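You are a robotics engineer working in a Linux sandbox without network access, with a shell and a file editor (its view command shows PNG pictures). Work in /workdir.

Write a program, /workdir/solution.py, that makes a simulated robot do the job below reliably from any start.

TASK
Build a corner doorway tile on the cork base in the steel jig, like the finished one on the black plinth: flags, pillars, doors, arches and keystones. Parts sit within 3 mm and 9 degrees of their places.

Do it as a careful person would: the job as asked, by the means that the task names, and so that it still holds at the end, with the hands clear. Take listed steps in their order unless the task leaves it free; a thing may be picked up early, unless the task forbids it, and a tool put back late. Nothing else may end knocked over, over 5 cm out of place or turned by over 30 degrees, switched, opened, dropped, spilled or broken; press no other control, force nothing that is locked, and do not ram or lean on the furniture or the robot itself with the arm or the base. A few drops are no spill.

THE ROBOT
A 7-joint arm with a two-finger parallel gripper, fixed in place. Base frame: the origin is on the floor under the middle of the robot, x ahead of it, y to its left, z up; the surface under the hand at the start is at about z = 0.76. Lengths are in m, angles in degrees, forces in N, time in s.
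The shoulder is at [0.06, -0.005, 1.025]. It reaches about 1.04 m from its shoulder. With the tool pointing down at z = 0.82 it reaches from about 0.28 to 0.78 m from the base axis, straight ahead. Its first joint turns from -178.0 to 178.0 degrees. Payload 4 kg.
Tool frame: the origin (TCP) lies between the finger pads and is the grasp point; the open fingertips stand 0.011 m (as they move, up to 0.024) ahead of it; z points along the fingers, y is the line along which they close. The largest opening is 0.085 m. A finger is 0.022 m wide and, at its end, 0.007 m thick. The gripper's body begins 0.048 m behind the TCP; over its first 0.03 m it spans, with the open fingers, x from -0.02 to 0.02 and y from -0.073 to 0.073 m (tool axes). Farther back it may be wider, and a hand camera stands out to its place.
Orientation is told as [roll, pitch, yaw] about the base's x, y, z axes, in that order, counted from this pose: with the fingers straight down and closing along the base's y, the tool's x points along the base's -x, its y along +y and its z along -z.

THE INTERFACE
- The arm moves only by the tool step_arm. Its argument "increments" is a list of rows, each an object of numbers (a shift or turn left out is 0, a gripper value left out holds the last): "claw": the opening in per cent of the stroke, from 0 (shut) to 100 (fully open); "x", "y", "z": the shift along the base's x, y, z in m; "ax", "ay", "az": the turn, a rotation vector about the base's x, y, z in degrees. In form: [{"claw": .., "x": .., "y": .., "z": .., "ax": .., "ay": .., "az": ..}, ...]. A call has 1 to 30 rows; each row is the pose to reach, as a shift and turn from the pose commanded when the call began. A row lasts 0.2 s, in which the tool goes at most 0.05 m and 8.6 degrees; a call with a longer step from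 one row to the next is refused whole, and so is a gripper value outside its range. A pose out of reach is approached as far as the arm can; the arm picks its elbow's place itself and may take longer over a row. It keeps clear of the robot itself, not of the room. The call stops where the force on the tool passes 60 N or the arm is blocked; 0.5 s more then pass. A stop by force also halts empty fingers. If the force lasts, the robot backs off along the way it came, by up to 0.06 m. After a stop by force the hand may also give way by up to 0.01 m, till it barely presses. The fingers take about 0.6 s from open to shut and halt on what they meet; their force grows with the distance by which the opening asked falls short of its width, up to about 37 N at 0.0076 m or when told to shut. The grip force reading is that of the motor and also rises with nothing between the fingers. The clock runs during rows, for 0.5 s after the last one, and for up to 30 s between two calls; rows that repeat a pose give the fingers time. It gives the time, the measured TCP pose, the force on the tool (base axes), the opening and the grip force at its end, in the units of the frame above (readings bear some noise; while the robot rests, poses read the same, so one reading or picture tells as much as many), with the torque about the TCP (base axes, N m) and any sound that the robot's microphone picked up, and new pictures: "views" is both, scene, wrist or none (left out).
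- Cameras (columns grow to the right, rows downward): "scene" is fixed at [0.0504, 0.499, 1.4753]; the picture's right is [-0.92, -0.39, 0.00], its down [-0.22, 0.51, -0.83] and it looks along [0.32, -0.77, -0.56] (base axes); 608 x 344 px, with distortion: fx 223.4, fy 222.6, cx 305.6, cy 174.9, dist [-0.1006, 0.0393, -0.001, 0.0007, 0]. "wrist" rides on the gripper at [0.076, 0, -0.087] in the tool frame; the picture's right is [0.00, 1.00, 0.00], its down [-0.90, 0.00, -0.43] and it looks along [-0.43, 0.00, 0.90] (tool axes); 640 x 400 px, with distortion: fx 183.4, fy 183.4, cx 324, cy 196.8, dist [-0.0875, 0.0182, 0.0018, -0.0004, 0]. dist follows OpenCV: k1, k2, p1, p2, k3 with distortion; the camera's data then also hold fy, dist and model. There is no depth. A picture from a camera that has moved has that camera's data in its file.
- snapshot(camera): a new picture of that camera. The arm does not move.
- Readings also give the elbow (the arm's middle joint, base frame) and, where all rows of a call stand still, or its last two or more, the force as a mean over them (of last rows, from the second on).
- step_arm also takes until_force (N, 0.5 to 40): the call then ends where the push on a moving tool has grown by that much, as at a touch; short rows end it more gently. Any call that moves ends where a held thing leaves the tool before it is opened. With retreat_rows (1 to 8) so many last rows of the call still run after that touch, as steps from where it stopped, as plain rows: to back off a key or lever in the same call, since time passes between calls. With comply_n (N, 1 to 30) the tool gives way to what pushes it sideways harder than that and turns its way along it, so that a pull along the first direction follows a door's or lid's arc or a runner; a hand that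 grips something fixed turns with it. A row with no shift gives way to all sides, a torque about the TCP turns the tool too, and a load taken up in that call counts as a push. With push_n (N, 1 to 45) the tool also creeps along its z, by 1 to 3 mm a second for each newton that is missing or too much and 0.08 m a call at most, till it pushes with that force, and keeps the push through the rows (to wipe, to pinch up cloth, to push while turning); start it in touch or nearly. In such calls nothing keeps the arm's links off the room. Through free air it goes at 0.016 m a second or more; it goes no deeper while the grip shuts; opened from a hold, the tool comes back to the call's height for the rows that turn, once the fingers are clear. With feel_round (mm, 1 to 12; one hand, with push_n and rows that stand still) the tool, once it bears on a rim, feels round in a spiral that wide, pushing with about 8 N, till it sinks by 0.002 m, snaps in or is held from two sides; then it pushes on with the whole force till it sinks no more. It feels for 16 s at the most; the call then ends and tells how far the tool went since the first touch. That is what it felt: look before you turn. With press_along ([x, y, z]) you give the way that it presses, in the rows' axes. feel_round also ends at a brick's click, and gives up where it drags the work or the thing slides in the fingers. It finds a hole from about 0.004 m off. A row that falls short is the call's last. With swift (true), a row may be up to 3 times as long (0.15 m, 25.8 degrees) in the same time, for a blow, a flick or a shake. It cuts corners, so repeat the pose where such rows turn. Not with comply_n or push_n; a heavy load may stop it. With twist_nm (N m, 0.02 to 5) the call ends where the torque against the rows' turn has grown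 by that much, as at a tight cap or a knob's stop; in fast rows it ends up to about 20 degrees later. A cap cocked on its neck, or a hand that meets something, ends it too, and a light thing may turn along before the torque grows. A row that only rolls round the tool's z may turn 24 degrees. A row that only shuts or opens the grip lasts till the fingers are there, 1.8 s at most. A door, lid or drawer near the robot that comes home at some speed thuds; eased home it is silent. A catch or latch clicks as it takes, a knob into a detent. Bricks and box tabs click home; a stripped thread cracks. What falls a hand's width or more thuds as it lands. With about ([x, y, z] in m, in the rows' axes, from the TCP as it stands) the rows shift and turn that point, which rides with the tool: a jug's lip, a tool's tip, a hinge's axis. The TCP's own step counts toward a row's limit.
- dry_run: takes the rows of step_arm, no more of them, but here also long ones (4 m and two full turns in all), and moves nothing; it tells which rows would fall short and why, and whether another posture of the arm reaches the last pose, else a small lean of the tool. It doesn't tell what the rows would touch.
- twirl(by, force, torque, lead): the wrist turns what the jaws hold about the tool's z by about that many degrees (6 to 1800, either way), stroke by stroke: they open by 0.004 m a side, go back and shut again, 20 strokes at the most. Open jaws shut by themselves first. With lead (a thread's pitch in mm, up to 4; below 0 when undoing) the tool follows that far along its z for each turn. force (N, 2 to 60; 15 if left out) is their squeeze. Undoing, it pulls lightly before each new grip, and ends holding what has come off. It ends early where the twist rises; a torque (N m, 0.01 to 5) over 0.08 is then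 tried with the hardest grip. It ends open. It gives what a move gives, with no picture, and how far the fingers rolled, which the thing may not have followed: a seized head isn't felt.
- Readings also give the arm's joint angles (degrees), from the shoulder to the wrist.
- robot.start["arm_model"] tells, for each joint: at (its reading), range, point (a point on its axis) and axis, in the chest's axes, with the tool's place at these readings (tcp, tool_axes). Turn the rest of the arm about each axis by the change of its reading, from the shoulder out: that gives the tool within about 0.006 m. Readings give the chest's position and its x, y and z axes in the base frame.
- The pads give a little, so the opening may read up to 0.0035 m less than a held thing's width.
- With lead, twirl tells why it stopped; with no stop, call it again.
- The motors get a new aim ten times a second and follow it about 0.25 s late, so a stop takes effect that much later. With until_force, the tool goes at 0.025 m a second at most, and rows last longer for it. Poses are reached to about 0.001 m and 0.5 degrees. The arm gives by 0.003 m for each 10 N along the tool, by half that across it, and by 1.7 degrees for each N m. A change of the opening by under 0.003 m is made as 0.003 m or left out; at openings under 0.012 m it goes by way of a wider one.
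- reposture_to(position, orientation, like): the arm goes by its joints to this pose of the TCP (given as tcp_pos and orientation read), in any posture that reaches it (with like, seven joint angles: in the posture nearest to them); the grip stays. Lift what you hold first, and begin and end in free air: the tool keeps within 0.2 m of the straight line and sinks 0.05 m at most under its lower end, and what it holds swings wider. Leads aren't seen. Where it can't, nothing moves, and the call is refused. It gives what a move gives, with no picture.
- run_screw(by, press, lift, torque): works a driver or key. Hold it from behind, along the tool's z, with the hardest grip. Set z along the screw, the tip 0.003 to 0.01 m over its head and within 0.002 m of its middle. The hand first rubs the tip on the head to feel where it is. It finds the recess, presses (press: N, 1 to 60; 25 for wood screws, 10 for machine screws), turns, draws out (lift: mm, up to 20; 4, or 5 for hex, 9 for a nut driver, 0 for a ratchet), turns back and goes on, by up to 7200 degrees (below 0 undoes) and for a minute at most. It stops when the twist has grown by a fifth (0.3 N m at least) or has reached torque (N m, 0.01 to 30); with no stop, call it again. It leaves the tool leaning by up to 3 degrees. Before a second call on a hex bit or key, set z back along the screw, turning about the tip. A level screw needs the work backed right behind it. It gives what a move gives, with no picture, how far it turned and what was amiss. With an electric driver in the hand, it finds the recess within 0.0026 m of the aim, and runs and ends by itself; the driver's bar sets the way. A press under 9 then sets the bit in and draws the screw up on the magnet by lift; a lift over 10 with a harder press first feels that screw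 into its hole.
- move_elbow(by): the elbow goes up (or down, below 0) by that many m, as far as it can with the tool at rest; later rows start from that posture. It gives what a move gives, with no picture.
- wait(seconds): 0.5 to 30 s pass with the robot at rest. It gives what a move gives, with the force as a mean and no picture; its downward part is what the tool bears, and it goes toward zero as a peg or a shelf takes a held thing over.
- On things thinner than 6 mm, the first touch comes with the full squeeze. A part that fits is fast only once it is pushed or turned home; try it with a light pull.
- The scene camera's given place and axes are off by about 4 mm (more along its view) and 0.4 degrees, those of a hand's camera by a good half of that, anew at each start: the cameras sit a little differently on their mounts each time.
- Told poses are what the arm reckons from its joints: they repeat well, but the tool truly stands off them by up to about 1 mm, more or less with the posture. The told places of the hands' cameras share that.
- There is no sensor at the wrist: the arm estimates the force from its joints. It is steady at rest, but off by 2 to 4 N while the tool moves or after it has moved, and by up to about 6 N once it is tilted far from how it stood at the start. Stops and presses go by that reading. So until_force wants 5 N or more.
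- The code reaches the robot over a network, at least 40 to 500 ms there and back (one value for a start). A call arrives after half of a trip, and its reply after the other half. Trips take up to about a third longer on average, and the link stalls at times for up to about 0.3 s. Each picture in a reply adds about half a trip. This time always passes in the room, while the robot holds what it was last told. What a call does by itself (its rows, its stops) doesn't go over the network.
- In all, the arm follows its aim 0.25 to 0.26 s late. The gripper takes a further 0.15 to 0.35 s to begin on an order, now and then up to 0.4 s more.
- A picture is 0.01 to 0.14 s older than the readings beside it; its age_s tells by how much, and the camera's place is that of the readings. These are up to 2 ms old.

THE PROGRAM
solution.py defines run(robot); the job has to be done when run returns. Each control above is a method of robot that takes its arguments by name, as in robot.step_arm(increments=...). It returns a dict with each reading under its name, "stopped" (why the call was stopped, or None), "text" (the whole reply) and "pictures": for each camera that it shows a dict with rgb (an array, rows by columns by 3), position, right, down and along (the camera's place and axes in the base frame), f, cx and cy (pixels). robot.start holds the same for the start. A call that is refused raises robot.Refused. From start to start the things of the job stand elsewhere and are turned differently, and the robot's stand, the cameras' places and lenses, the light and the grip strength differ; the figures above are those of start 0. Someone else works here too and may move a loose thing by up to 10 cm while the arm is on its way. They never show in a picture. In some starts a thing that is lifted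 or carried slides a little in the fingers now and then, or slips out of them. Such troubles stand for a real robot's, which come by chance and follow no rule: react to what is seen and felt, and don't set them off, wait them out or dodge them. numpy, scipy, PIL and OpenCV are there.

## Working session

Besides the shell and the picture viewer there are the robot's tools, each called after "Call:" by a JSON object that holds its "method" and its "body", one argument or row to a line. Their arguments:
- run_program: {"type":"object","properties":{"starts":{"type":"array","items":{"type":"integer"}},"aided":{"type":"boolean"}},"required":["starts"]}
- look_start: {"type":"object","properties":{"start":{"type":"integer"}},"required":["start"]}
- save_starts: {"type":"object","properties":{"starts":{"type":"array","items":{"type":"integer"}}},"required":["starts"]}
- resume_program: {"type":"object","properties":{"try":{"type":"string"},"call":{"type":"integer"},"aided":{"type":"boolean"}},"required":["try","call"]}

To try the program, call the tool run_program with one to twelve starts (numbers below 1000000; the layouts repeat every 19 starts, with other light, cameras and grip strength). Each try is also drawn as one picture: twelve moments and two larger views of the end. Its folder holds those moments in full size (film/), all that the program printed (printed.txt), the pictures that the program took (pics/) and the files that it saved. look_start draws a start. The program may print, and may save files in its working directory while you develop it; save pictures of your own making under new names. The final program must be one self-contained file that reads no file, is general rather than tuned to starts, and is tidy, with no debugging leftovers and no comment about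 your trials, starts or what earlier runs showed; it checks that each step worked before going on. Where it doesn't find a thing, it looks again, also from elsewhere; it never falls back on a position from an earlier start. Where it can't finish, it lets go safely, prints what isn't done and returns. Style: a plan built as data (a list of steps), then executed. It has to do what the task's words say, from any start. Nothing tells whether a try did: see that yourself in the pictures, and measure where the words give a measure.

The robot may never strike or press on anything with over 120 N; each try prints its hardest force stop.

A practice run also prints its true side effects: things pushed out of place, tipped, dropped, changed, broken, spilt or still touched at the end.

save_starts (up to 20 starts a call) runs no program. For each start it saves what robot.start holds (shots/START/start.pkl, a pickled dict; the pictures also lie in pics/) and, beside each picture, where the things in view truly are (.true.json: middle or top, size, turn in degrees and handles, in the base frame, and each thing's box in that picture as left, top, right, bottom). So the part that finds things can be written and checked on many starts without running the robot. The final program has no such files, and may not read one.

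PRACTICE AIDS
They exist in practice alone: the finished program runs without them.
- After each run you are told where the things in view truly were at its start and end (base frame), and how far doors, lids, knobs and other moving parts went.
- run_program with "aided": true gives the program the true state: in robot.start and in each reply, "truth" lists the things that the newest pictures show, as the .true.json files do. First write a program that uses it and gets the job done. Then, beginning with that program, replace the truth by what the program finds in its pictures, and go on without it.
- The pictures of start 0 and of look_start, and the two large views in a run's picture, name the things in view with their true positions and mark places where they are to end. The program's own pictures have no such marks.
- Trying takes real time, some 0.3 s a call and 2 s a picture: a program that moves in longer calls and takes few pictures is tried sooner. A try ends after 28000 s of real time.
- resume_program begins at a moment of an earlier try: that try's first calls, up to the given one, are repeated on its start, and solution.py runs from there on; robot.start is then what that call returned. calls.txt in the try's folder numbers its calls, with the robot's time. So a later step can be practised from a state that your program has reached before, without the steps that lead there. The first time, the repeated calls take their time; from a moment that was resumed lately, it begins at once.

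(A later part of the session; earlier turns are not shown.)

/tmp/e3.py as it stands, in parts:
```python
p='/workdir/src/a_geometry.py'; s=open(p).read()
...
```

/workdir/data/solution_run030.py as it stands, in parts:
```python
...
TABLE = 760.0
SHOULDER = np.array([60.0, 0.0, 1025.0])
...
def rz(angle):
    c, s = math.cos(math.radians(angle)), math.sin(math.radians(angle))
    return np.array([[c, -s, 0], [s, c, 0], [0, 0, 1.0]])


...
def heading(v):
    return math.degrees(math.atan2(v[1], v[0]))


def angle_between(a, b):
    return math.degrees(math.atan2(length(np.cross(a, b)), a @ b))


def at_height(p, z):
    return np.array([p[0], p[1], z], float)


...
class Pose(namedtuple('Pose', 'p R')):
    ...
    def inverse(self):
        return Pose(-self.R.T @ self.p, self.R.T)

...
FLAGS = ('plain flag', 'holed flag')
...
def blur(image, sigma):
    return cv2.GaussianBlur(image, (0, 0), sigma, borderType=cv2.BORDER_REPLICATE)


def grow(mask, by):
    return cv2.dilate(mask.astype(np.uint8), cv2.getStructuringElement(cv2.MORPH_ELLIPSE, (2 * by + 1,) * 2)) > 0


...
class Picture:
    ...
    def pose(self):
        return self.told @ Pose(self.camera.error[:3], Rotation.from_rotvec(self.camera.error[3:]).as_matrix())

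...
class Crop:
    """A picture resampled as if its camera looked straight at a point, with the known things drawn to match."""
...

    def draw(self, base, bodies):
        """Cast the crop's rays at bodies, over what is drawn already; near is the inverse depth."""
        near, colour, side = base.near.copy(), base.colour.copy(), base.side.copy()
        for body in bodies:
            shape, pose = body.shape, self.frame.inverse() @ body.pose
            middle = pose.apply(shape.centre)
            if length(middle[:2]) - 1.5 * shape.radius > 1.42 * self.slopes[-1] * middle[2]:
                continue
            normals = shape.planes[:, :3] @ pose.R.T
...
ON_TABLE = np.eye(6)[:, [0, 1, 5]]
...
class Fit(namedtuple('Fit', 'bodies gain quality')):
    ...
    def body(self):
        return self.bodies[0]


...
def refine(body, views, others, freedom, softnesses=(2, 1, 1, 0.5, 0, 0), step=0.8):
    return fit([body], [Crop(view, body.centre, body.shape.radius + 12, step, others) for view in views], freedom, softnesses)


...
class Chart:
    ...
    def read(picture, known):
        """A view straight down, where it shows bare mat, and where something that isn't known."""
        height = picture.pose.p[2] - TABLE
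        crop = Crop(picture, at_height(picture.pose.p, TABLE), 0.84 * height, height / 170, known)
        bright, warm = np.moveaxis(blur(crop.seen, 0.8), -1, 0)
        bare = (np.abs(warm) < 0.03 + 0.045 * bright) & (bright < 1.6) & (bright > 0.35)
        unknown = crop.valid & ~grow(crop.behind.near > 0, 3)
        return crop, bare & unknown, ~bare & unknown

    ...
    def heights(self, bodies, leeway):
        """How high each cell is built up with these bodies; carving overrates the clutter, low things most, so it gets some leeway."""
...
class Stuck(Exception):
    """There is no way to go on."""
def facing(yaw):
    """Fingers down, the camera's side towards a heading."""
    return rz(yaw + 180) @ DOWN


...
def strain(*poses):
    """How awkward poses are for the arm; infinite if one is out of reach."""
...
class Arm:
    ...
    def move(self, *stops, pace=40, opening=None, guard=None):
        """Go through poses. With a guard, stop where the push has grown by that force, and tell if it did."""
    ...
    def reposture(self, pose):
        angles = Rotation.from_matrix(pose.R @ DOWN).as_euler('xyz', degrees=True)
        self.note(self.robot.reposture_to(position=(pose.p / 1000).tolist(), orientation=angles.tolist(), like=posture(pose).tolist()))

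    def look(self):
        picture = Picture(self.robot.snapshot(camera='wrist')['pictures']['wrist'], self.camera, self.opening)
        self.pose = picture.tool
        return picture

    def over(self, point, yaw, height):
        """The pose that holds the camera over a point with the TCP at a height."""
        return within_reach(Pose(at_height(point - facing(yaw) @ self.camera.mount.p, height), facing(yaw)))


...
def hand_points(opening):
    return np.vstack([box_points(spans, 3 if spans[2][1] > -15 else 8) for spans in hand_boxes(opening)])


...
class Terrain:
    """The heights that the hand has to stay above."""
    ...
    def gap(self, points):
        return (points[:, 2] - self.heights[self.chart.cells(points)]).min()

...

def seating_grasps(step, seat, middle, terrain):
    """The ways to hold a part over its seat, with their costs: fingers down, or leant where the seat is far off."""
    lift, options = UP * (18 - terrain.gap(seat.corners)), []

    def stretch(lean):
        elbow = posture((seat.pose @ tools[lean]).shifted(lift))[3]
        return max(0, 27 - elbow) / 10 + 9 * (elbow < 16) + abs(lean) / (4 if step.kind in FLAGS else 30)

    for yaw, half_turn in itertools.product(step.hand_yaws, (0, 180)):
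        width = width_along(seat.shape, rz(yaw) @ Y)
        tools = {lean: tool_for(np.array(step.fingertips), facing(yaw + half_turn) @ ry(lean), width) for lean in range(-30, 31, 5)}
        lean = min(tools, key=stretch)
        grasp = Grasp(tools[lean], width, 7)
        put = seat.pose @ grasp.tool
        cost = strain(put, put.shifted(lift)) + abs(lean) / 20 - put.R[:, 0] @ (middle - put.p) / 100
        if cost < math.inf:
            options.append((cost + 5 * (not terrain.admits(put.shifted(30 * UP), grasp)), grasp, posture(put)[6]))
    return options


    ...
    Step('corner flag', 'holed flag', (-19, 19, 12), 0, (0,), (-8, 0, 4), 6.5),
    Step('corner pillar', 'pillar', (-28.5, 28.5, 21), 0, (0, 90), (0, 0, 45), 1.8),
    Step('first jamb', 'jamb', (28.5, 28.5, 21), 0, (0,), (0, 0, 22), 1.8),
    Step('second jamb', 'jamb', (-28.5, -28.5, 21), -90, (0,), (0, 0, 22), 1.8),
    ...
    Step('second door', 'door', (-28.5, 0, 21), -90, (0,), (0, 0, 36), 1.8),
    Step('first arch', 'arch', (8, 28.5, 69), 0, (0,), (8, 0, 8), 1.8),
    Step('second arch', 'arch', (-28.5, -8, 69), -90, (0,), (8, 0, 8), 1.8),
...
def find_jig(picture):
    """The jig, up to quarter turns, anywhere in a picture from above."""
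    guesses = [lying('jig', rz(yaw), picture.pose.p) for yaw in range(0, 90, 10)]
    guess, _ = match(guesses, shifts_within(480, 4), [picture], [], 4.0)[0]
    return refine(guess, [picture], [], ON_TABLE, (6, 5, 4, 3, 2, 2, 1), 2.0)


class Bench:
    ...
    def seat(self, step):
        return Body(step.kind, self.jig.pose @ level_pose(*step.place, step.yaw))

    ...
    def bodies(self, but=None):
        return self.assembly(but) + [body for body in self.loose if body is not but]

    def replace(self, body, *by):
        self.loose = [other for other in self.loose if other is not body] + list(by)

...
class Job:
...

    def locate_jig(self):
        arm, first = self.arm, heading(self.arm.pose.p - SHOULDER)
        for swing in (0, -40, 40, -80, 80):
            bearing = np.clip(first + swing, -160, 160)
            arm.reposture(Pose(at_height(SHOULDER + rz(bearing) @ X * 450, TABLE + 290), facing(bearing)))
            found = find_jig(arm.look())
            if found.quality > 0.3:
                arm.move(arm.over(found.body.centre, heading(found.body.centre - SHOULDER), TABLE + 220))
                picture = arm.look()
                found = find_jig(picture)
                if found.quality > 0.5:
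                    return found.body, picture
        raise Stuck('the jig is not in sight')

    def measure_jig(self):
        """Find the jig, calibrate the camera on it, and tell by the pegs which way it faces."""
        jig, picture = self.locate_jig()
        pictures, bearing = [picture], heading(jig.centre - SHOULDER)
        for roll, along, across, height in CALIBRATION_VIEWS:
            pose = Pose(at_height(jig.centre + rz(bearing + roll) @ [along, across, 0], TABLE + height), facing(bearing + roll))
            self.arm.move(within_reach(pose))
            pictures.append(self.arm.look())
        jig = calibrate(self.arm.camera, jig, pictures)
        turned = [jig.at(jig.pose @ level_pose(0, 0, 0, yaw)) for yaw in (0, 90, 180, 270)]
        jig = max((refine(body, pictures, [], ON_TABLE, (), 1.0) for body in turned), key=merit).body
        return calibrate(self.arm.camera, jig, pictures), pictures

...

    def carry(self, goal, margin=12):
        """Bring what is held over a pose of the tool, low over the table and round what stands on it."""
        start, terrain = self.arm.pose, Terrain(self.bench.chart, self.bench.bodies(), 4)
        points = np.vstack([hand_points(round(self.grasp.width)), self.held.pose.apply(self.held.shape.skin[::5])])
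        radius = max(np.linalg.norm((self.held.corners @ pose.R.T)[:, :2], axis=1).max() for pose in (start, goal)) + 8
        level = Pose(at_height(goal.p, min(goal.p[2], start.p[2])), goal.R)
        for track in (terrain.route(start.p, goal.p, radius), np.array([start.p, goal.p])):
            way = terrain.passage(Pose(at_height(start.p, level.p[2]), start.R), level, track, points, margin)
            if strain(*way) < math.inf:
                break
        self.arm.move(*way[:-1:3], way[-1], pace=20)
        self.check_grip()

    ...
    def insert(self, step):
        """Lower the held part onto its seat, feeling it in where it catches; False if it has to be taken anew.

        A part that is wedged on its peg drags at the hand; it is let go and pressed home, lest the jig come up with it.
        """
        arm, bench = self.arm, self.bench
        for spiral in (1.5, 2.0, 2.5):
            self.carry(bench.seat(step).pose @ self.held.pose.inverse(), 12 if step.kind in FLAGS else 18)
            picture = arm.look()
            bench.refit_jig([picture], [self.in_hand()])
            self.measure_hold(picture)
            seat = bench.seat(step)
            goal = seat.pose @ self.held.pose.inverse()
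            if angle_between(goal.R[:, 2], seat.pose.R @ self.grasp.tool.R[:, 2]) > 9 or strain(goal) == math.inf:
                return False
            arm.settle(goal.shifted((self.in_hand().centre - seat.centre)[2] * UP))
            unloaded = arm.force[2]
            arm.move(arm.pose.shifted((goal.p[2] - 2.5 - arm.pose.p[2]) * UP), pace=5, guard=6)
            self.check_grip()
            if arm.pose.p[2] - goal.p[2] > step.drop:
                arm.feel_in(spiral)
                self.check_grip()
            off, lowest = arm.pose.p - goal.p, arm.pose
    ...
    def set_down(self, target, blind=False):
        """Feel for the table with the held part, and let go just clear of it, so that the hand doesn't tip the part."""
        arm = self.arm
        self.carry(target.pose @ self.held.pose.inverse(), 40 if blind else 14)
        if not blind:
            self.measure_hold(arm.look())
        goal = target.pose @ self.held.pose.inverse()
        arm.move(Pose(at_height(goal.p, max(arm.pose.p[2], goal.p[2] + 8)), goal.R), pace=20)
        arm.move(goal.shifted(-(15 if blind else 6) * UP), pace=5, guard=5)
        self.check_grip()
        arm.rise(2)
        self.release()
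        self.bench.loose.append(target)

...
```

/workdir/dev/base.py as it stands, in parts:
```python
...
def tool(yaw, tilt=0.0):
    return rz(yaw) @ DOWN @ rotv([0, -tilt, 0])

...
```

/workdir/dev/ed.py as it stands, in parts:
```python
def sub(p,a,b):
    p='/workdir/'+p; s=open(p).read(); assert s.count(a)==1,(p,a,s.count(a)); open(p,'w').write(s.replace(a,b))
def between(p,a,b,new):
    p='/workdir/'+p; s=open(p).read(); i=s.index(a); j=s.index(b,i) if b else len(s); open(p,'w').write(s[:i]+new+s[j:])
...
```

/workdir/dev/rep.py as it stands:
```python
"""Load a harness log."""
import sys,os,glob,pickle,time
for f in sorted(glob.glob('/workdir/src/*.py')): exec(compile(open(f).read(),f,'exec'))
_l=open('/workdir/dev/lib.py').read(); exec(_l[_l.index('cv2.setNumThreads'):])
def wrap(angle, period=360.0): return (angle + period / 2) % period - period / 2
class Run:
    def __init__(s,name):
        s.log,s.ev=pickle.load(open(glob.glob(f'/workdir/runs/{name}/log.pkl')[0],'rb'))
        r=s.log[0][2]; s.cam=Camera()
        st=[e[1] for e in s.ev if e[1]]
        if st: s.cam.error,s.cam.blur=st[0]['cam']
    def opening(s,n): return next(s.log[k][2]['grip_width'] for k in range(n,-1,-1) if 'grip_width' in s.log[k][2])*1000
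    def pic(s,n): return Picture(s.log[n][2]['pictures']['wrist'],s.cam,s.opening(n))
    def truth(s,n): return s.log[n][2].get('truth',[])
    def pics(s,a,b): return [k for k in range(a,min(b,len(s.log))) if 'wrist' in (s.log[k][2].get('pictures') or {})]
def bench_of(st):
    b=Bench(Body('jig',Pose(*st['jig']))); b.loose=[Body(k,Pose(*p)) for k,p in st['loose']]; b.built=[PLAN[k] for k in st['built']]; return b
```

```bash
cd /workdir && python3 - <<'E'
exec(open('/workdir/dev/ed.py').read())
# mat test, shared
sub(C,'''    def draw(self, base, bodies):''','''    def bare(self):
        """Where the crop shows the bare mat."""
        bright, warm = np.moveaxis(blur(self.seen, 0.8), -1, 0)
        return (np.abs(warm) < 0.03 + 0.045 * bright) & (bright < 1.6) & (bright > 0.35)

    def draw(self, base, bodies):''')
sub(D,'''        bright, warm = np.moveaxis(blur(crop.seen, 0.8), -1, 0)
        bare = (np.abs(warm) < 0.03 + 0.045 * bright) & (bright < 1.6) & (bright > 0.35)
        unknown = crop.valid & ~grow(crop.behind.near > 0, 3)
''','''        bare, unknown = crop.bare(), crop.valid & ~grow(crop.behind.near > 0, 3)
''')
sub(G,'''    """The jig, up to quarter turns, anywhere in a picture from above."""''','''    """The jig, up to quarter turns, anywhere in a picture from above; the fit counts as far as the mat shows round it."""''')
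sub(G,'''    return refine(guess, [picture], [], ON_TABLE, (6, 5, 4, 3, 2, 2, 1), 2.0)
''','''    found = refine(guess, [picture], [], ON_TABLE, (6, 5, 4, 3, 2, 2, 1), 2.0)
    crop = Crop(picture, found.body.centre, 100, 2.0, found.bodies)
    ring = grow(crop.behind.near > 0, 8) & ~grow(crop.behind.near > 0, 2) & crop.valid
    return found._replace(quality=found.quality * (crop.bare() & ring).sum() / (ring.sum() + 1))
''')
between(H,"    def locate_jig(self):","    def measure_jig(self):",'''    def locate_jig(self):
        arm, first = self.arm, heading(self.arm.pose.p - SHOULDER)
        for (out, least), swing in itertools.product(((520, 0.62), (420, 0.5)), (0, -40, 40, -80, 80)):
            bearing = np.clip(first + swing, -160, 160)
            arm.reposture(Pose(at_height(SHOULDER + rz(bearing) @ X * out, TABLE + 290), facing(bearing)))
            found = find_jig(arm.look())
            if found.quality > least - 0.12:
                arm.move(arm.over(found.body.centre, heading(found.body.centre - SHOULDER), TABLE + 220))
                picture = arm.look()
                found = find_jig(picture)
                if found.quality > least:
                    return found.body, picture
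        raise Stuck('the jig is not in sight')

''')
# deeper grips, more room over things, no seating with a part that has slid far
sub(G,"(0, 90), (0, 0, 45), 1.8)","(0, 90), (0, 0, 37), 1.8)")
s=open(G).read().replace("(0,), (0, 0, 22), 1.8)","(0,), (0, 0, 11), 1.8)").replace("(0,), (8, 0, 8), 1.8)","(0,), (8, 0, 4), 1.8)"); open(G,'w').write(s)
sub(F,'''def seating_grasps(step, seat, middle, terrain):''','''def headroom(kind):
    """How high a part goes over the table and over things on it; one that slides down to the table must still clear them."""
    return (12, 12) if kind in FLAGS else (18, 18) if kind == 'keystone' else (18, 26)


def seating_grasps(step, seat, middle, terrain):''')
sub(F,"UP * (18 - terrain.gap(seat.corners))","UP * (max(18, *headroom(step.kind)) - terrain.gap(seat.corners))")
sub(H,"def carry(self, goal, margin=12):","def carry(self, goal, over_table, over_things):")
sub(H,'''Terrain(self.bench.chart, self.bench.bodies(), 4)
        points = np.vstack([hand_points(round(self.grasp.width))''','''Terrain(self.bench.chart, self.bench.bodies(), 4)
        terrain.heights[terrain.heights > TABLE] += over_things - over_table
        points = np.vstack([hand_points(round(self.grasp.width))''')
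sub(H,"level, track, points, margin)","level, track, points, over_table)")
sub(H,"self.held.pose.inverse(), 12 if step.kind in FLAGS else 18)","self.held.pose.inverse(), *headroom(step.kind))")
sub(H,"self.held.pose.inverse(), 40 if blind else 14)","self.held.pose.inverse(), *((40, 40) if blind else (14, headroom(target.kind)[1])))")
sub(H,'''            goal = seat.pose @ self.held.pose.inverse()
            if angle_between(goal.R[:, 2], seat.pose.R @ self.grasp.tool.R[:, 2]) > 9 or strain(goal) == math.inf:
''','''            goal, planned = seat.pose @ self.held.pose.inverse(), seat.pose @ self.grasp.tool
            slid_far = goal.p[2] - planned.p[2] > 3 + (seat.shape.high[2] - step.fingertips[2]) / 2
            if slid_far or angle_between(goal.R[:, 2], planned.R[:, 2]) > 9 or strain(goal) == math.inf:
''')
E
grep -n "carry(" src/*.py dev/*.py | cut -c1-170; sed -n 1,12p dev/ed.py; sed -n 1,25p dev/resurvey.py | cut -c1-220
```

```text
src/h_job.py:159:    def carry(self, goal, over_table, over_things):
src/h_job.py:247:            self.carry(bench.seat(step).pose @ self.held.pose.inverse(), *headroom(step.kind))
src/h_job.py:302:        self.carry(target.pose @ self.held.pose.inverse(), *((40, 40) if blind else (14, headroom(target.kind)[1])))
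dev/drops.py:5:def carry(job,goal,margin=12):
dev/drops.py:10:    if k not in ST['drops'] or length((goal.p-job.arm.pose.p)[:2])<40: return _carry(job,goal,margin)
dev/drops.py:18:    _carry(job,goal,margin)
dev/drops2.py:5:def carry(job,goal,margin=12):
dev/drops2.py:10:    if k not in ST['drops'] or length((goal.p-job.arm.pose.p)[:2])<40 or length((goal.p-job.bench.jig.centre)[:2])>60: return _carry(job,goal,margin)
dev/drops2.py:19:    _carry(job,goal,margin)
dev/stand.py:36:    self.carry(target.pose @ self.held.pose.inverse(), 14)
def sub(p,a,b):
    p='/workdir/'+p; s=open(p).read(); assert s.count(a)==1,(p,a,s.count(a)); open(p,'w').write(s.replace(a,b))
def between(p,a,b,new):
    p='/workdir/'+p; s=open(p).read(); i=s.index(a); j=s.index(b,i) if b else len(s); open(p,'w').write(s[:i]+new+s[j:])
A,B,C,D,E,F,G,H=('src/'+n+'.py' for n in 'a_geometry b_shapes c_vision d_search e_arm f_grasps g_bench h_job'.split())
"""resurvey.py RUN [k...]: replay the first survey and later ones from a harness log."""
exec(open('/workdir/dev/rep.py').read())
def sweep_of(R,first,end):
    c=[n for n in R.pics(0,end+1)]; P=lambda n:told_pose(R.log[n][2]['pictures']['wrist']).p
    for i in range(len(c)-15,-1,-1):
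        if all(length(P(a)-P(b))<6 for a,b in zip(c[i:i+15],first)): return c[i:i+15],c[i+15:]
def true_parts(R,ns):
    return {(KIND[t['name']],tuple(t['centre']),t['tilt']) for n in ns for t in R.truth(n) if t['name'] in KIND}
def report(f,T,b):
    t=min([t for t in T if t[0]==f.body.kind] or [('',(0,0,0),0)],key=lambda t:length(np.array(t[1])*1000-f.body.centre))
    return f"{f.body.kind} q {f.quality:.2f} at {b.jig.pose.inverse().apply(f.body.centre).round()} up {f.body.pose.R[2]} tilt {f.body.tilt:.0f}/{t[2]} err {length(np.array(t[1])*1000-f.body.centre):.1f}"
def start(R):
    S=[e[1] for e in R.ev if e[0]=='survey']; allp=R.pics(1,S[0]['n']+1)
    k=next(i for i in range(len(allp)) if i>=7 and abs(R.pic(allp[i]).tool.p[2]-925)<4); first=allp[k:k+15]
    pics=[R.pic(n) for n in allp[k-8:k+15]]; b=Bench(Body('jig',Pose(*S[0]['jig']))); b.chart=Chart(b.jig.pose.p,pics)
    return S,first,pics,b
if not globals().get('LIB'):
    R=Run(sys.argv[1]); S,first,pics,b=start(R); ks=[int(k) for k in sys.argv[2:]]
    if 0 in ks:
        T=true_parts(R,first); adm=b.admit
        def admit(fs):
            for f in sorted(fs,key=lambda f:-f.quality):
                if f.quality>.3 and b.is_free(f.body.centre): print('  ',report(f,T,b))
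            adm(fs)
        b.admit=admit; t=time.time(); b.take_stock(pics); print('missing',b.missing(),time.time()-t)
```

```bash
cd /workdir; ls; ls src dev; wc -l src/*; cat dev/build.sh
```

```text
data
data_bak1
data_bak2
dev
pics
runs
shots
solution.py
src
src_bak1
src_bak2
src_bak3
src_bak4
src_bak5
src_bak6
start0
dev:
absent.py
base.py
before_sweep.py
build.sh
check_end.py
chooses.py
collect.py
doors.py
drops.py
drops2.py
ed.py
ends.py
ex1.py
ex2.py
ex3.py
ex4.py
ex5.py
ex6.py
ex7.py
ex8.py
ex9.py
exam.py
fake.py
hand_obs.py
harness.py
harvest2.py
holds.py
imp.py
imp2.py
jigfind.py
jigfind2.py
layouts.py
learn.py
learn2.py
lib.py
maps.py
motion.py
ontile.py
pack.py
peek.py
plantest.py
rep.py
resume.py
resurvey.py
seats.py
seats2.py
sheet.py
stand.py
tilts.py
v1.py
v2.py
v3.py
v4.py
v5.py
v6.py

src:
a_geometry.py
b_shapes.py
c_vision.py
d_search.py
e_arm.py
f_grasps.py
g_bench.py
h_job.py
y_patterns.py
   97 src/a_geometry.py
  174 src/b_shapes.py
  243 src/c_vision.py
  243 src/d_search.py
  125 src/e_arm.py
  212 src/f_grasps.py
  189 src/g_bench.py
  456 src/h_job.py
  104 src/y_patterns.py
 1843 total
#!/bin/bash
# build.sh [extra dev files...]
cd /workdir; cat src/*.py "$@" > solution.py; python3 -c "import ast;ast.parse(open('solution.py').read())"; wc solution.py
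```

```bash
cd /workdir; cat src/h_job.py
```

```text
# ---------------------------------------------------------------- doing the job

# (turn of the hand, TCP offset along and across, TCP height above the table) for the views of the jig
CALIBRATION_VIEWS = [(45, -10, 0, 140), (135, -10, 0, 140), (90, -76, 60, 190), (-90, -76, 60, 190),
                     (-135, -10, 0, 140), (-45, -10, 0, 140), (0, -76, 0, 140)]
# (camera's place in the jig's frame, TCP height above the table) for the views of the bench
SURVEY_VIEWS = ([(x, -100, 165) for x in range(-270, 381, 130)] + [(x, 90, 165) for x in range(380, -271, -130)]
                + [(-190, 0, 260), (60, 0, 260), (310, 0, 260)])
# (straight to the seat?, room beside each pad, room round the hand, leeway on the height of unknown things), best first
WAYS_TO_CHOOSE = [(True, 7, 4, 12), (True, 4, 2, 24), (False, 7, 4, 12), (False, 4, 2, 24), (True, 2.5, 0, 36), (False, 2.5, 0, 36)]
MOST_ATTEMPTS = 24


class Job:
    def __init__(self, robot):
        self.arm, self.bench, self.frame = Arm(robot), None, None
        self.held = self.grasp = None
        self.failed = []

    # ---- looking

    def locate_jig(self):
        arm, first = self.arm, heading(self.arm.pose.p - SHOULDER)
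        for (out, least), swing in itertools.product(((520, 0.62), (420, 0.5)), (0, -40, 40, -80, 80)):
            bearing = np.clip(first + swing, -160, 160)
            arm.reposture(Pose(at_height(SHOULDER + rz(bearing) @ X * out, TABLE + 290), facing(bearing)))
            found = find_jig(arm.look())
            if found.quality > least - 0.12:
                arm.move(arm.over(found.body.centre, heading(found.body.centre - SHOULDER), TABLE + 220))
                picture = arm.look()
                found = find_jig(picture)
                if found.quality > least:
                    return found.body, picture
        raise Stuck('the jig is not in sight')

    def measure_jig(self):
        """Find the jig, calibrate the camera on it, and tell by the pegs which way it faces."""
        jig, picture = self.locate_jig()
        pictures, bearing = [picture], heading(jig.centre - SHOULDER)
        for roll, along, across, height in CALIBRATION_VIEWS:
            pose = Pose(at_height(jig.centre + rz(bearing + roll) @ [along, across, 0], TABLE + height), facing(bearing + roll))
            self.arm.move(within_reach(pose))
            pictures.append(self.arm.look())
        jig = calibrate(self.arm.camera, jig, pictures)
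        turned = [jig.at(jig.pose @ level_pose(0, 0, 0, yaw)) for yaw in (0, 90, 180, 270)]
        jig = max((refine(body, pictures, [], ON_TABLE, (), 1.0) for body in turned), key=merit).body
        return calibrate(self.arm.camera, jig, pictures), pictures

    def look_from(self, point, bearing, distance, height):
        eye, wrist = point + distance * rz(bearing) @ X, posture(self.arm.pose)[6]

        def effort(pose):
            roll = posture(pose)[6]
            return min(strain(pose), 5 + abs(roll) / 50) + abs(roll - wrist) / 200

        poses = [Pose(at_height(eye - R @ Camera.mount.p, height), R) for R in map(facing, bearing + np.arange(-90, 91, 45))]
        self.glide(within_reach(min(poses, key=effort)), 85)
        return self.arm.look()

    def look_round(self, point):
        outward = heading(point - SHOULDER)
        return [self.look_from(point, outward + bearing, 65, point[2] + 80) for bearing in (-135, -45, 45, 135)]

    def rise_to_overview(self):
        pose = self.arm.over(self.frame.p, heading(self.frame.R[:, 1]), TABLE + 220)
        self.glide(pose, 85)
        if abs(self.arm.joints[2]) > 20:
            self.arm.reposture(self.arm.pose)

    def sweep(self):
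        self.rise_to_overview()
        pictures = []
        for x, y, height in SURVEY_VIEWS:
            self.arm.move(self.arm.over(self.frame.apply(np.array([x, y, 0])), heading(self.frame.R[:, 1]), TABLE + height))
            pictures.append(self.arm.look())
        return pictures

    def survey(self):
        """Look the whole bench over, and find every part that is not yet in its place."""
        if self.bench is None or self.bench.chart is None:
            jig, pictures = self.measure_jig()
            self.bench, self.frame = Bench(jig), jig.pose
            bench, sweep = self.bench, self.sweep()
            pictures += sweep
            bench.chart = Chart(self.frame.p, pictures)
            self.find_stock(pictures)
            bench.chart.first_views, bench.chart.first_known = sweep, bench.bodies()
        else:
            bench, pictures = self.bench, self.sweep()
            self.relocate_jig(pictures)
            bench.review(pictures)
            self.review_tile()
            self.find_strays(pictures)
            if bench.missing():
                self.find_stock(pictures)
        bench.chart.carve(pictures, bench.bodies())

    def review_tile(self):
        views = self.look_round(self.bench.jig.centre + 50 * UP)
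        self.bench.refit_jig(views)
        self.bench.review_seats(views)

    def find_stock(self, pictures):
        bench = self.bench
        for body in bench.take_stock(pictures)[:20]:
            if body.kind in bench.missing() and bench.is_free(body.centre):
                close = self.look_round(body.centre)
                bench.admit(bench.upright_at(body.centre, 16, lambda size: True, close))
                bench.find_doors(close)

    def find_strays(self, pictures):
        """Look for missing parts wherever something new shows, on the table first and then on the jig."""
        bench = self.bench
        bench.find_doors(pictures)
        if not bench.missing():
            return
        places, doubtful = bench.chart.suspects(pictures, bench.bodies()), []
        bench.chart.carve(pictures, bench.bodies())
        for place in places + [bench.jig.centre + 10 * UP]:
            if bench.missing() and bench.is_free(place):
                finds = [found for found in bench.lying_at(place, pictures) if is_sure(found, -0.1)]
                if not finds:
                    close = self.look_round(place)
                    finds = bench.lying_at(place, close) + bench.tumbled_at(place, close)
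                finds = [found for found in finds if is_sure(found, 0.12) and not bench.chart.is_old(found)]
                bench.admit(finds)
                bench.find_doors(pictures)
                doubtful += finds
        bench.admit(doubtful, 0.12)

    def relocate_jig(self, pictures):
        bench = self.bench
        bench.jig = lying('jig', bench.jig.pose.R, bench.jig.centre)
        try:
            bench.refit_jig(nearest_views(pictures, bench.jig.centre), freedom=ON_TABLE)
        except Surprise:
            guesses = [lying('jig', rz(yaw) @ bench.jig.pose.R, bench.jig.centre) for yaw in range(-40, 41, 8)]
            guess, _ = match(guesses, shifts_within(120, 4), nearest_views(pictures, bench.jig.centre), [], 4.0)[0]
            bench.jig = refine(guess, nearest_views(pictures, guess.centre), [], ON_TABLE, (5, 4, 3, 2), 2.0).body
            bench.refit_jig(nearest_views(pictures, guess.centre), freedom=ON_TABLE)

    # ---- moving

    def glide(self, goal, opening):
        """Take the empty hand to a pose, or as low over it as is safe."""
        start = self.arm.pose
        if self.bench.chart is None:
            return self.arm.move(goal, opening=opening)
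        terrain = Terrain(self.bench.chart, self.bench.bodies(), 6)
        points = np.vstack([hand_points(round(width)) for width in (opening, self.arm.opening)])
        way = terrain.passage(start, goal, np.array([start.p, goal.p]), points, 12)
        way = [within_reach(pose) for pose in way]
        if length(way[0].p - start.p) > 1:
            self.arm.move(way[0], pace=20)
        self.arm.move(*way[3:-1:3], way[-1], opening=opening)

    def carry(self, goal, over_table, over_things):
        """Bring what is held over a pose of the tool, low over the table and round what stands on it."""
        start, terrain = self.arm.pose, Terrain(self.bench.chart, self.bench.bodies(), 4)
        terrain.heights[terrain.heights > TABLE] += over_things - over_table
        points = np.vstack([hand_points(round(self.grasp.width)), self.held.pose.apply(self.held.shape.skin[::5])])
        radius = max(np.linalg.norm((self.held.corners @ pose.R.T)[:, :2], axis=1).max() for pose in (start, goal)) + 8
        level = Pose(at_height(goal.p, min(goal.p[2], start.p[2])), goal.R)
        for track in (terrain.route(start.p, goal.p, radius), np.array([start.p, goal.p])):
            way = terrain.passage(Pose(at_height(start.p, level.p[2]), start.R), level, track, points, over_table)
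            if strain(*way) < math.inf:
                break
        self.arm.move(*way[:-1:3], way[-1], pace=20)
        self.check_grip()

    # ---- handling parts

    def check_grip(self):
        if abs(self.arm.opening - self.grasp.width) > 3.2:
            raise Surprise(f'the {self.held.kind} is not in the fingers as it should be')

    def take(self, part, grasp):
        arm, bench = self.arm, self.bench
        tool = part.pose @ grasp.tool
        inward = way_in(tool)
        above = part.corners[:, 2].max() + 12 - tool.apply(hand_points(round(grasp.opening)))[:, 2].min()
        ready = tool.shifted(above / inward[2] * inward)
        plumb = aligning(tool.R[:, 2], -UP) @ tool.R
        overhead = Pose(at_height(part.centre - plumb @ Camera.mount.p, part.corners[:, 2].max() + 45), plumb)
        aside = 60 * plumb[:, 1]
        pictures = []
        self.failed.append(tool)
        for pose in map(within_reach, (overhead.shifted(aside), overhead.shifted(-aside), ready)):
            if strain(pose) < math.inf:
                self.glide(pose, grasp.opening)
                pictures.append(arm.look())
        found = bench.reconsider(part, nearest_views(pictures, part.centre))
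        if not is_sure(found, 0.15):
            raise Surprise(f'the {part.kind} is not where it was')
        bench.replace(part, found.body)
        if not bench.is_seen(found.body, pictures[-1]):
            raise Surprise(f'the {part.kind} has just been moved')
        shift, twist = length(found.body.centre - part.centre), length(turn_between(part.pose.R, found.body.pose.R))
        if found.body.kind != part.kind or shift > 4 or twist > 8:
            self.failed.pop()
            return False
        part, tool = found.body, found.body.pose @ grasp.tool
        arm.settle(tool.shifted((above - 6) / inward[2] * inward))
        if arm.move(tool, pace=5, guard=7):
            if length(arm.pose.p - tool.p) > 2.5:
                raise Surprise(f'the fingers met something at the {part.kind}')
            arm.rise(0.7)
        arm.grip(0)
        hold = arm.pose.inverse() @ part.pose
        R = aligning(hold.R @ grasp.tool.R[:, 1], Y) @ hold.R
        self.grasp, self.held = grasp, part.at(Pose(hold.apply(part.shape.centre) * [1, 0, 1] - R @ part.shape.centre, R))
        try:
            self.check_grip()
        except Surprise:
            self.release()
            raise
        self.failed.pop()
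        bench.replace(part)
        return True

    def in_hand(self):
        return self.held.at(self.arm.pose @ self.held.pose)

    def measure_hold(self, picture):
        self.check_grip()
        tool = self.arm.pose
        pivot = tool.apply(UP * (tip_ahead(self.grasp.width) - (3 if self.held.kind in FLAGS else 10)))
        part = as_held(self.in_hand(), pivot, way_in(tool), picture, self.bench.bodies())
        self.held = part.at(tool.inverse() @ part.pose)

    def release(self):
        arm, part = self.arm, self.in_hand()
        arm.grip(min(self.grasp.opening, max(self.grasp.width, arm.opening) + 8))
        self.held = None
        depth = part.corners[:, 2].max() - arm.pose.apply(hand_points(round(arm.opening)))[:, 2].min()
        arm.move(arm.pose.shifted(-way_in(arm.pose) * (max(depth, 0) + 12)), pace=10)

    def insert(self, step):
        """Lower the held part onto its seat, feeling it in where it catches; False if it has to be taken anew.

        A part that is wedged on its peg drags at the hand; it is let go and pressed home, lest the jig come up with it.
        """
        arm, bench = self.arm, self.bench
        for spiral in (1.5, 2.0, 2.5):
            self.carry(bench.seat(step).pose @ self.held.pose.inverse(), *headroom(step.kind))
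            picture = arm.look()
            bench.refit_jig([picture], [self.in_hand()])
            self.measure_hold(picture)
            seat = bench.seat(step)
            goal, planned = seat.pose @ self.held.pose.inverse(), seat.pose @ self.grasp.tool
            slid_far = goal.p[2] - planned.p[2] > 3 + (seat.shape.high[2] - step.fingertips[2]) / 2
            if slid_far or angle_between(goal.R[:, 2], planned.R[:, 2]) > 9 or strain(goal) == math.inf:
                return False
            arm.settle(goal.shifted((self.in_hand().centre - seat.centre)[2] * UP))
            unloaded = arm.force[2]
            arm.move(arm.pose.shifted((goal.p[2] - 2.5 - arm.pose.p[2]) * UP), pace=5, guard=6)
            self.check_grip()
            if arm.pose.p[2] - goal.p[2] > step.drop:
                arm.feel_in(spiral)
                self.check_grip()
            off, lowest = arm.pose.p - goal.p, arm.pose
            home = off[2] < max(step.drop + 0.7, 3.5) and length(off[:2]) < 3.5
            if not home:
                arm.rise(10)
                if arm.force[2] > unloaded - 3.5:
                    continue
                arm.move(lowest, pace=5)
            bench.built.append(step)
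            self.release()
            if not home:
                self.press(step)
            return True
        return False

    def free_spot(self, part, start, grasp, up, terrain, seating):
        """Where to put a part down with a side up, from the tool's pose that holds it, so that it can be taken again."""
        chart, bench, hold = self.bench.chart, self.bench, part.pose.inverse() @ start
        room, edge = (chart.CELL * ndimage.distance_transform_edt(mask)[::15, ::15] for mask in (terrain.heights <= TABLE, chart.table))
        places = chart.places(*np.indices(chart.table.shape)[:, ::15, ::15])
        out, way = (np.linalg.norm((places - point)[..., :2], axis=-1) for point in (SHOULDER, part.centre))
        way = way + np.linalg.norm((places - bench.jig.centre)[..., :2], axis=-1)
        among_tools = self.frame.inverse().apply(places)[..., 1] - 20
        cost = way / 10 + np.maximum(0, [75 - room, 100 - edge, np.abs(out - 520) - 90, among_tools]).sum(0)
        cost[(room < part.shape.radius + 8) | (edge < 50)] = np.inf
        for index in np.argsort(cost, axis=None)[:min(60, np.isfinite(cost).sum())]:
            targets = resting(part.kind, places.reshape(-1, 3)[index], [up], 20)
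            tools = [target.pose @ hold for target in targets]
            costs = [strain(tool, tool.shifted(60 * UP)) + abs(posture(tool)[6] - posture(start)[6]) / 400 for tool in tools]
            for k in np.argsort(costs)[:np.isfinite(costs).sum()]:
                lift = max(2, TABLE + 1 - tools[k].apply(hand_points(round(grasp.opening)))[:, 2].min())
                if lift < 8 and terrain.admits(tools[k].shifted(lift * UP), grasp) and (not seating or (
                        strain(*between(start.shifted(30 * UP), tools[k].shifted(30 * UP), 40)) < math.inf
                        and leads_on(targets[k], seating, terrain))):
                    return targets[k]
        return None

    def set_down(self, target, blind=False):
        """Feel for the table with the held part, and let go just clear of it, so that the hand doesn't tip the part."""
        arm = self.arm
        self.carry(target.pose @ self.held.pose.inverse(), *((40, 40) if blind else (14, headroom(target.kind)[1])))
        if not blind:
            self.measure_hold(arm.look())
        goal = target.pose @ self.held.pose.inverse()
        arm.move(Pose(at_height(goal.p, max(arm.pose.p[2], goal.p[2] + 8)), goal.R), pace=20)
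        arm.move(goal.shifted(-(15 if blind else 6) * UP), pace=5, guard=5)
        self.check_grip()
        arm.rise(2)
        self.release()
        self.bench.loose.append(target)

    def put_aside(self, seating=()):
        """Put the held part down on a clear spot, as nearly as can be the way up that it is."""
        part, terrain = self.in_hand(), Terrain(self.bench.chart, self.bench.bodies(), 4)
        ups = [up for up in part.shape.rests if angle_between(part.pose.R @ up, UP) < 60]
        for up, then in itertools.product(sorted(ups, key=lambda up: -up @ part.pose.R[2]), (seating, ())):
            target = self.free_spot(part, self.arm.pose, self.grasp, up, terrain, then)
            if target is not None:
                return self.set_down(target, blind=not seating)
        self.arm.move(self.arm.pose.shifted((TABLE - part.corners[:, 2].min()) * UP), pace=5, guard=5)
        self.release()

    def let_go(self):
        """Free the hand and raise it."""
        if self.held is not None and self.arm.opening > 2.5:
            self.grasp = self.grasp._replace(width=self.arm.opening)
            self.put_aside()
        self.held = None
        self.arm.rise(max(1, TABLE + 130 - self.arm.pose.p[2]))

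    def drag_clear(self, part):
        """Draw a part that the jaws can't get round out into the open."""
        arm = self.arm
        tool, pull = way_to_drag(part, Terrain(self.bench.chart, self.bench.bodies(but=part), 0, 24))
        self.glide(tool.shifted(15 * UP), 0)
        arm.move(tool.shifted(-8 * UP), pace=5, guard=5)
        if arm.pose.p[2] - tool.p[2] < 4:
            pressed = arm.pose.shifted(-1.2 * UP)
            arm.move(pressed, pressed.shifted(pull), pace=4, guard=15)
        arm.rise(15)

    def choose(self, parts, seating):
        """One of some parts, its grasp, and where it has to be put down first if it can't go straight to its seat."""
        bench = self.bench
        if length((parts[0].centre - bench.jig.centre)[:2]) < 70:
            parts = parts[:1]
        for (straight_in, slack, margin, leeway), part in itertools.product(WAYS_TO_CHOOSE, parts):
            terrain, ground = (Terrain(bench.chart, bench.bodies(but=part), *room) for room in ((margin, leeway), (4, 0)))
            if straight_in:
                direct = part.tilt < 0.1 and straight_to_seat(part, seating, terrain, slack, self.failed)
                if direct:
                    return part, *direct, None
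                continue
            for grasp, up in ways_to_take(part, terrain, slack, self.failed, 14 / slack):
                target = self.free_spot(part, part.pose @ grasp.tool, grasp, up, ground, seating)
                if target is not None:
                    return part, part, grasp, target
        if not self.failed:
            return None
        self.failed.clear()
        return self.choose(parts, seating)

    def press(self, step):
        """Push a part that hangs above its seat home with the fingertips."""
        seat, (x, y, opening) = self.bench.seat(step), PRESSES.get(step.kind, (0, 0, 0))
        tool = seat.pose @ tool_for(np.array([x, y, seat.shape.high[2]]), self.grasp.tool.R, opening)
        self.glide(tool.shifted(20 * UP), opening)
        self.arm.move(tool.shifted(-3 * UP), pace=5, guard=12)
        self.arm.rise(20)

    def confirm(self, step):
        """See that the part sits in its place, and that nothing else has moved."""
        bench, seat = self.bench, self.bench.seat(step)
        for presses_left in (2, 1, 0):
            ahead = heading(bench.jig.pose.R[:, 0])
            views = [self.look_from(seat.centre, ahead + bearing, 70, seat.centre[2] + 70) for bearing in (-90, 0)]
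            bench.refit_jig(views)
            found, off, askew = bench.misplacement(step, views)
            rise = (found.body.centre - bench.seat(step).centre)[2]
            if not (presses_left and is_sure(found, 0.3) and off < 6 and rise > 1.3):
                break
            self.press(step)
        if not is_sure(found, 0.3) or off > 2.6 or askew > 8:
            bench.built.remove(step)
            raise Surprise(f'the {step.name} does not sit right')
        self.failed.clear()
        if not self.left_to_do():
            self.review_tile()
            if self.left_to_do():
                raise Surprise('a part has left its place')
        self.rise_to_overview()
        picture = self.arm.look()
        if not all(bench.is_seen(body, picture) for body in bench.loose):
            raise Surprise('a loose part has moved')

    def attempt(self, step):
        bench = self.bench
        seating = seating_grasps(step, bench.seat(step), bench.jig.centre, Terrain(bench.chart, bench.bodies(), 4, 12))
        if not seating:
            raise Stuck(f'the seat of the {step.name} is out of reach')
        parts = [body for body in bench.loose if body.kind == step.kind]
        parts.sort(key=lambda body: length(body.centre - bench.jig.centre))
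        if not parts:
            raise Surprise(f'no {step.kind} is in sight')
        choice = self.choose(parts, seating)
        if choice is None:
            self.drag_clear(parts[0])
            raise Surprise(f'the {step.kind} lay where the jaws could not take it')
        known, part, grasp, target = choice
        bench.replace(known, part)
        if not self.take(part, grasp):
            return
        if target is not None:
            self.set_down(target)
        elif self.insert(step):
            self.confirm(step)
        else:
            self.put_aside(seating)

    def left_to_do(self):
        return [step for step in PLAN if self.bench is None or step not in self.bench.built]

    def build(self):
        attempts, unsure = Counter(), True
        while self.left_to_do():
            step = self.left_to_do()[0]
            attempts[step] += 1
            if attempts[step] > MOST_ATTEMPTS:
                raise Stuck(f'the {step.name} failed again and again')
            try:
                if unsure:
                    self.let_go()
                    self.survey()
                    unsure = False
                else:
                    self.attempt(step)
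            except (Surprise, self.arm.robot.Refused) as what:
                print(f'{step.name}: {what}')
                unsure = True


def run(robot):
    job = Job(robot)
    try:
        job.build()
    except Exception as why:
        print(f'Stopped: {why}.')
    for _ in range(3):
        try:
            job.let_go()
            break
        except (Surprise, robot.Refused) as what:
            print(f'Letting go: {what}')
    undone = [step.name for step in job.left_to_do()]
    print('Not done: ' + ', '.join(undone) if undone else 'The tile is built.')
```

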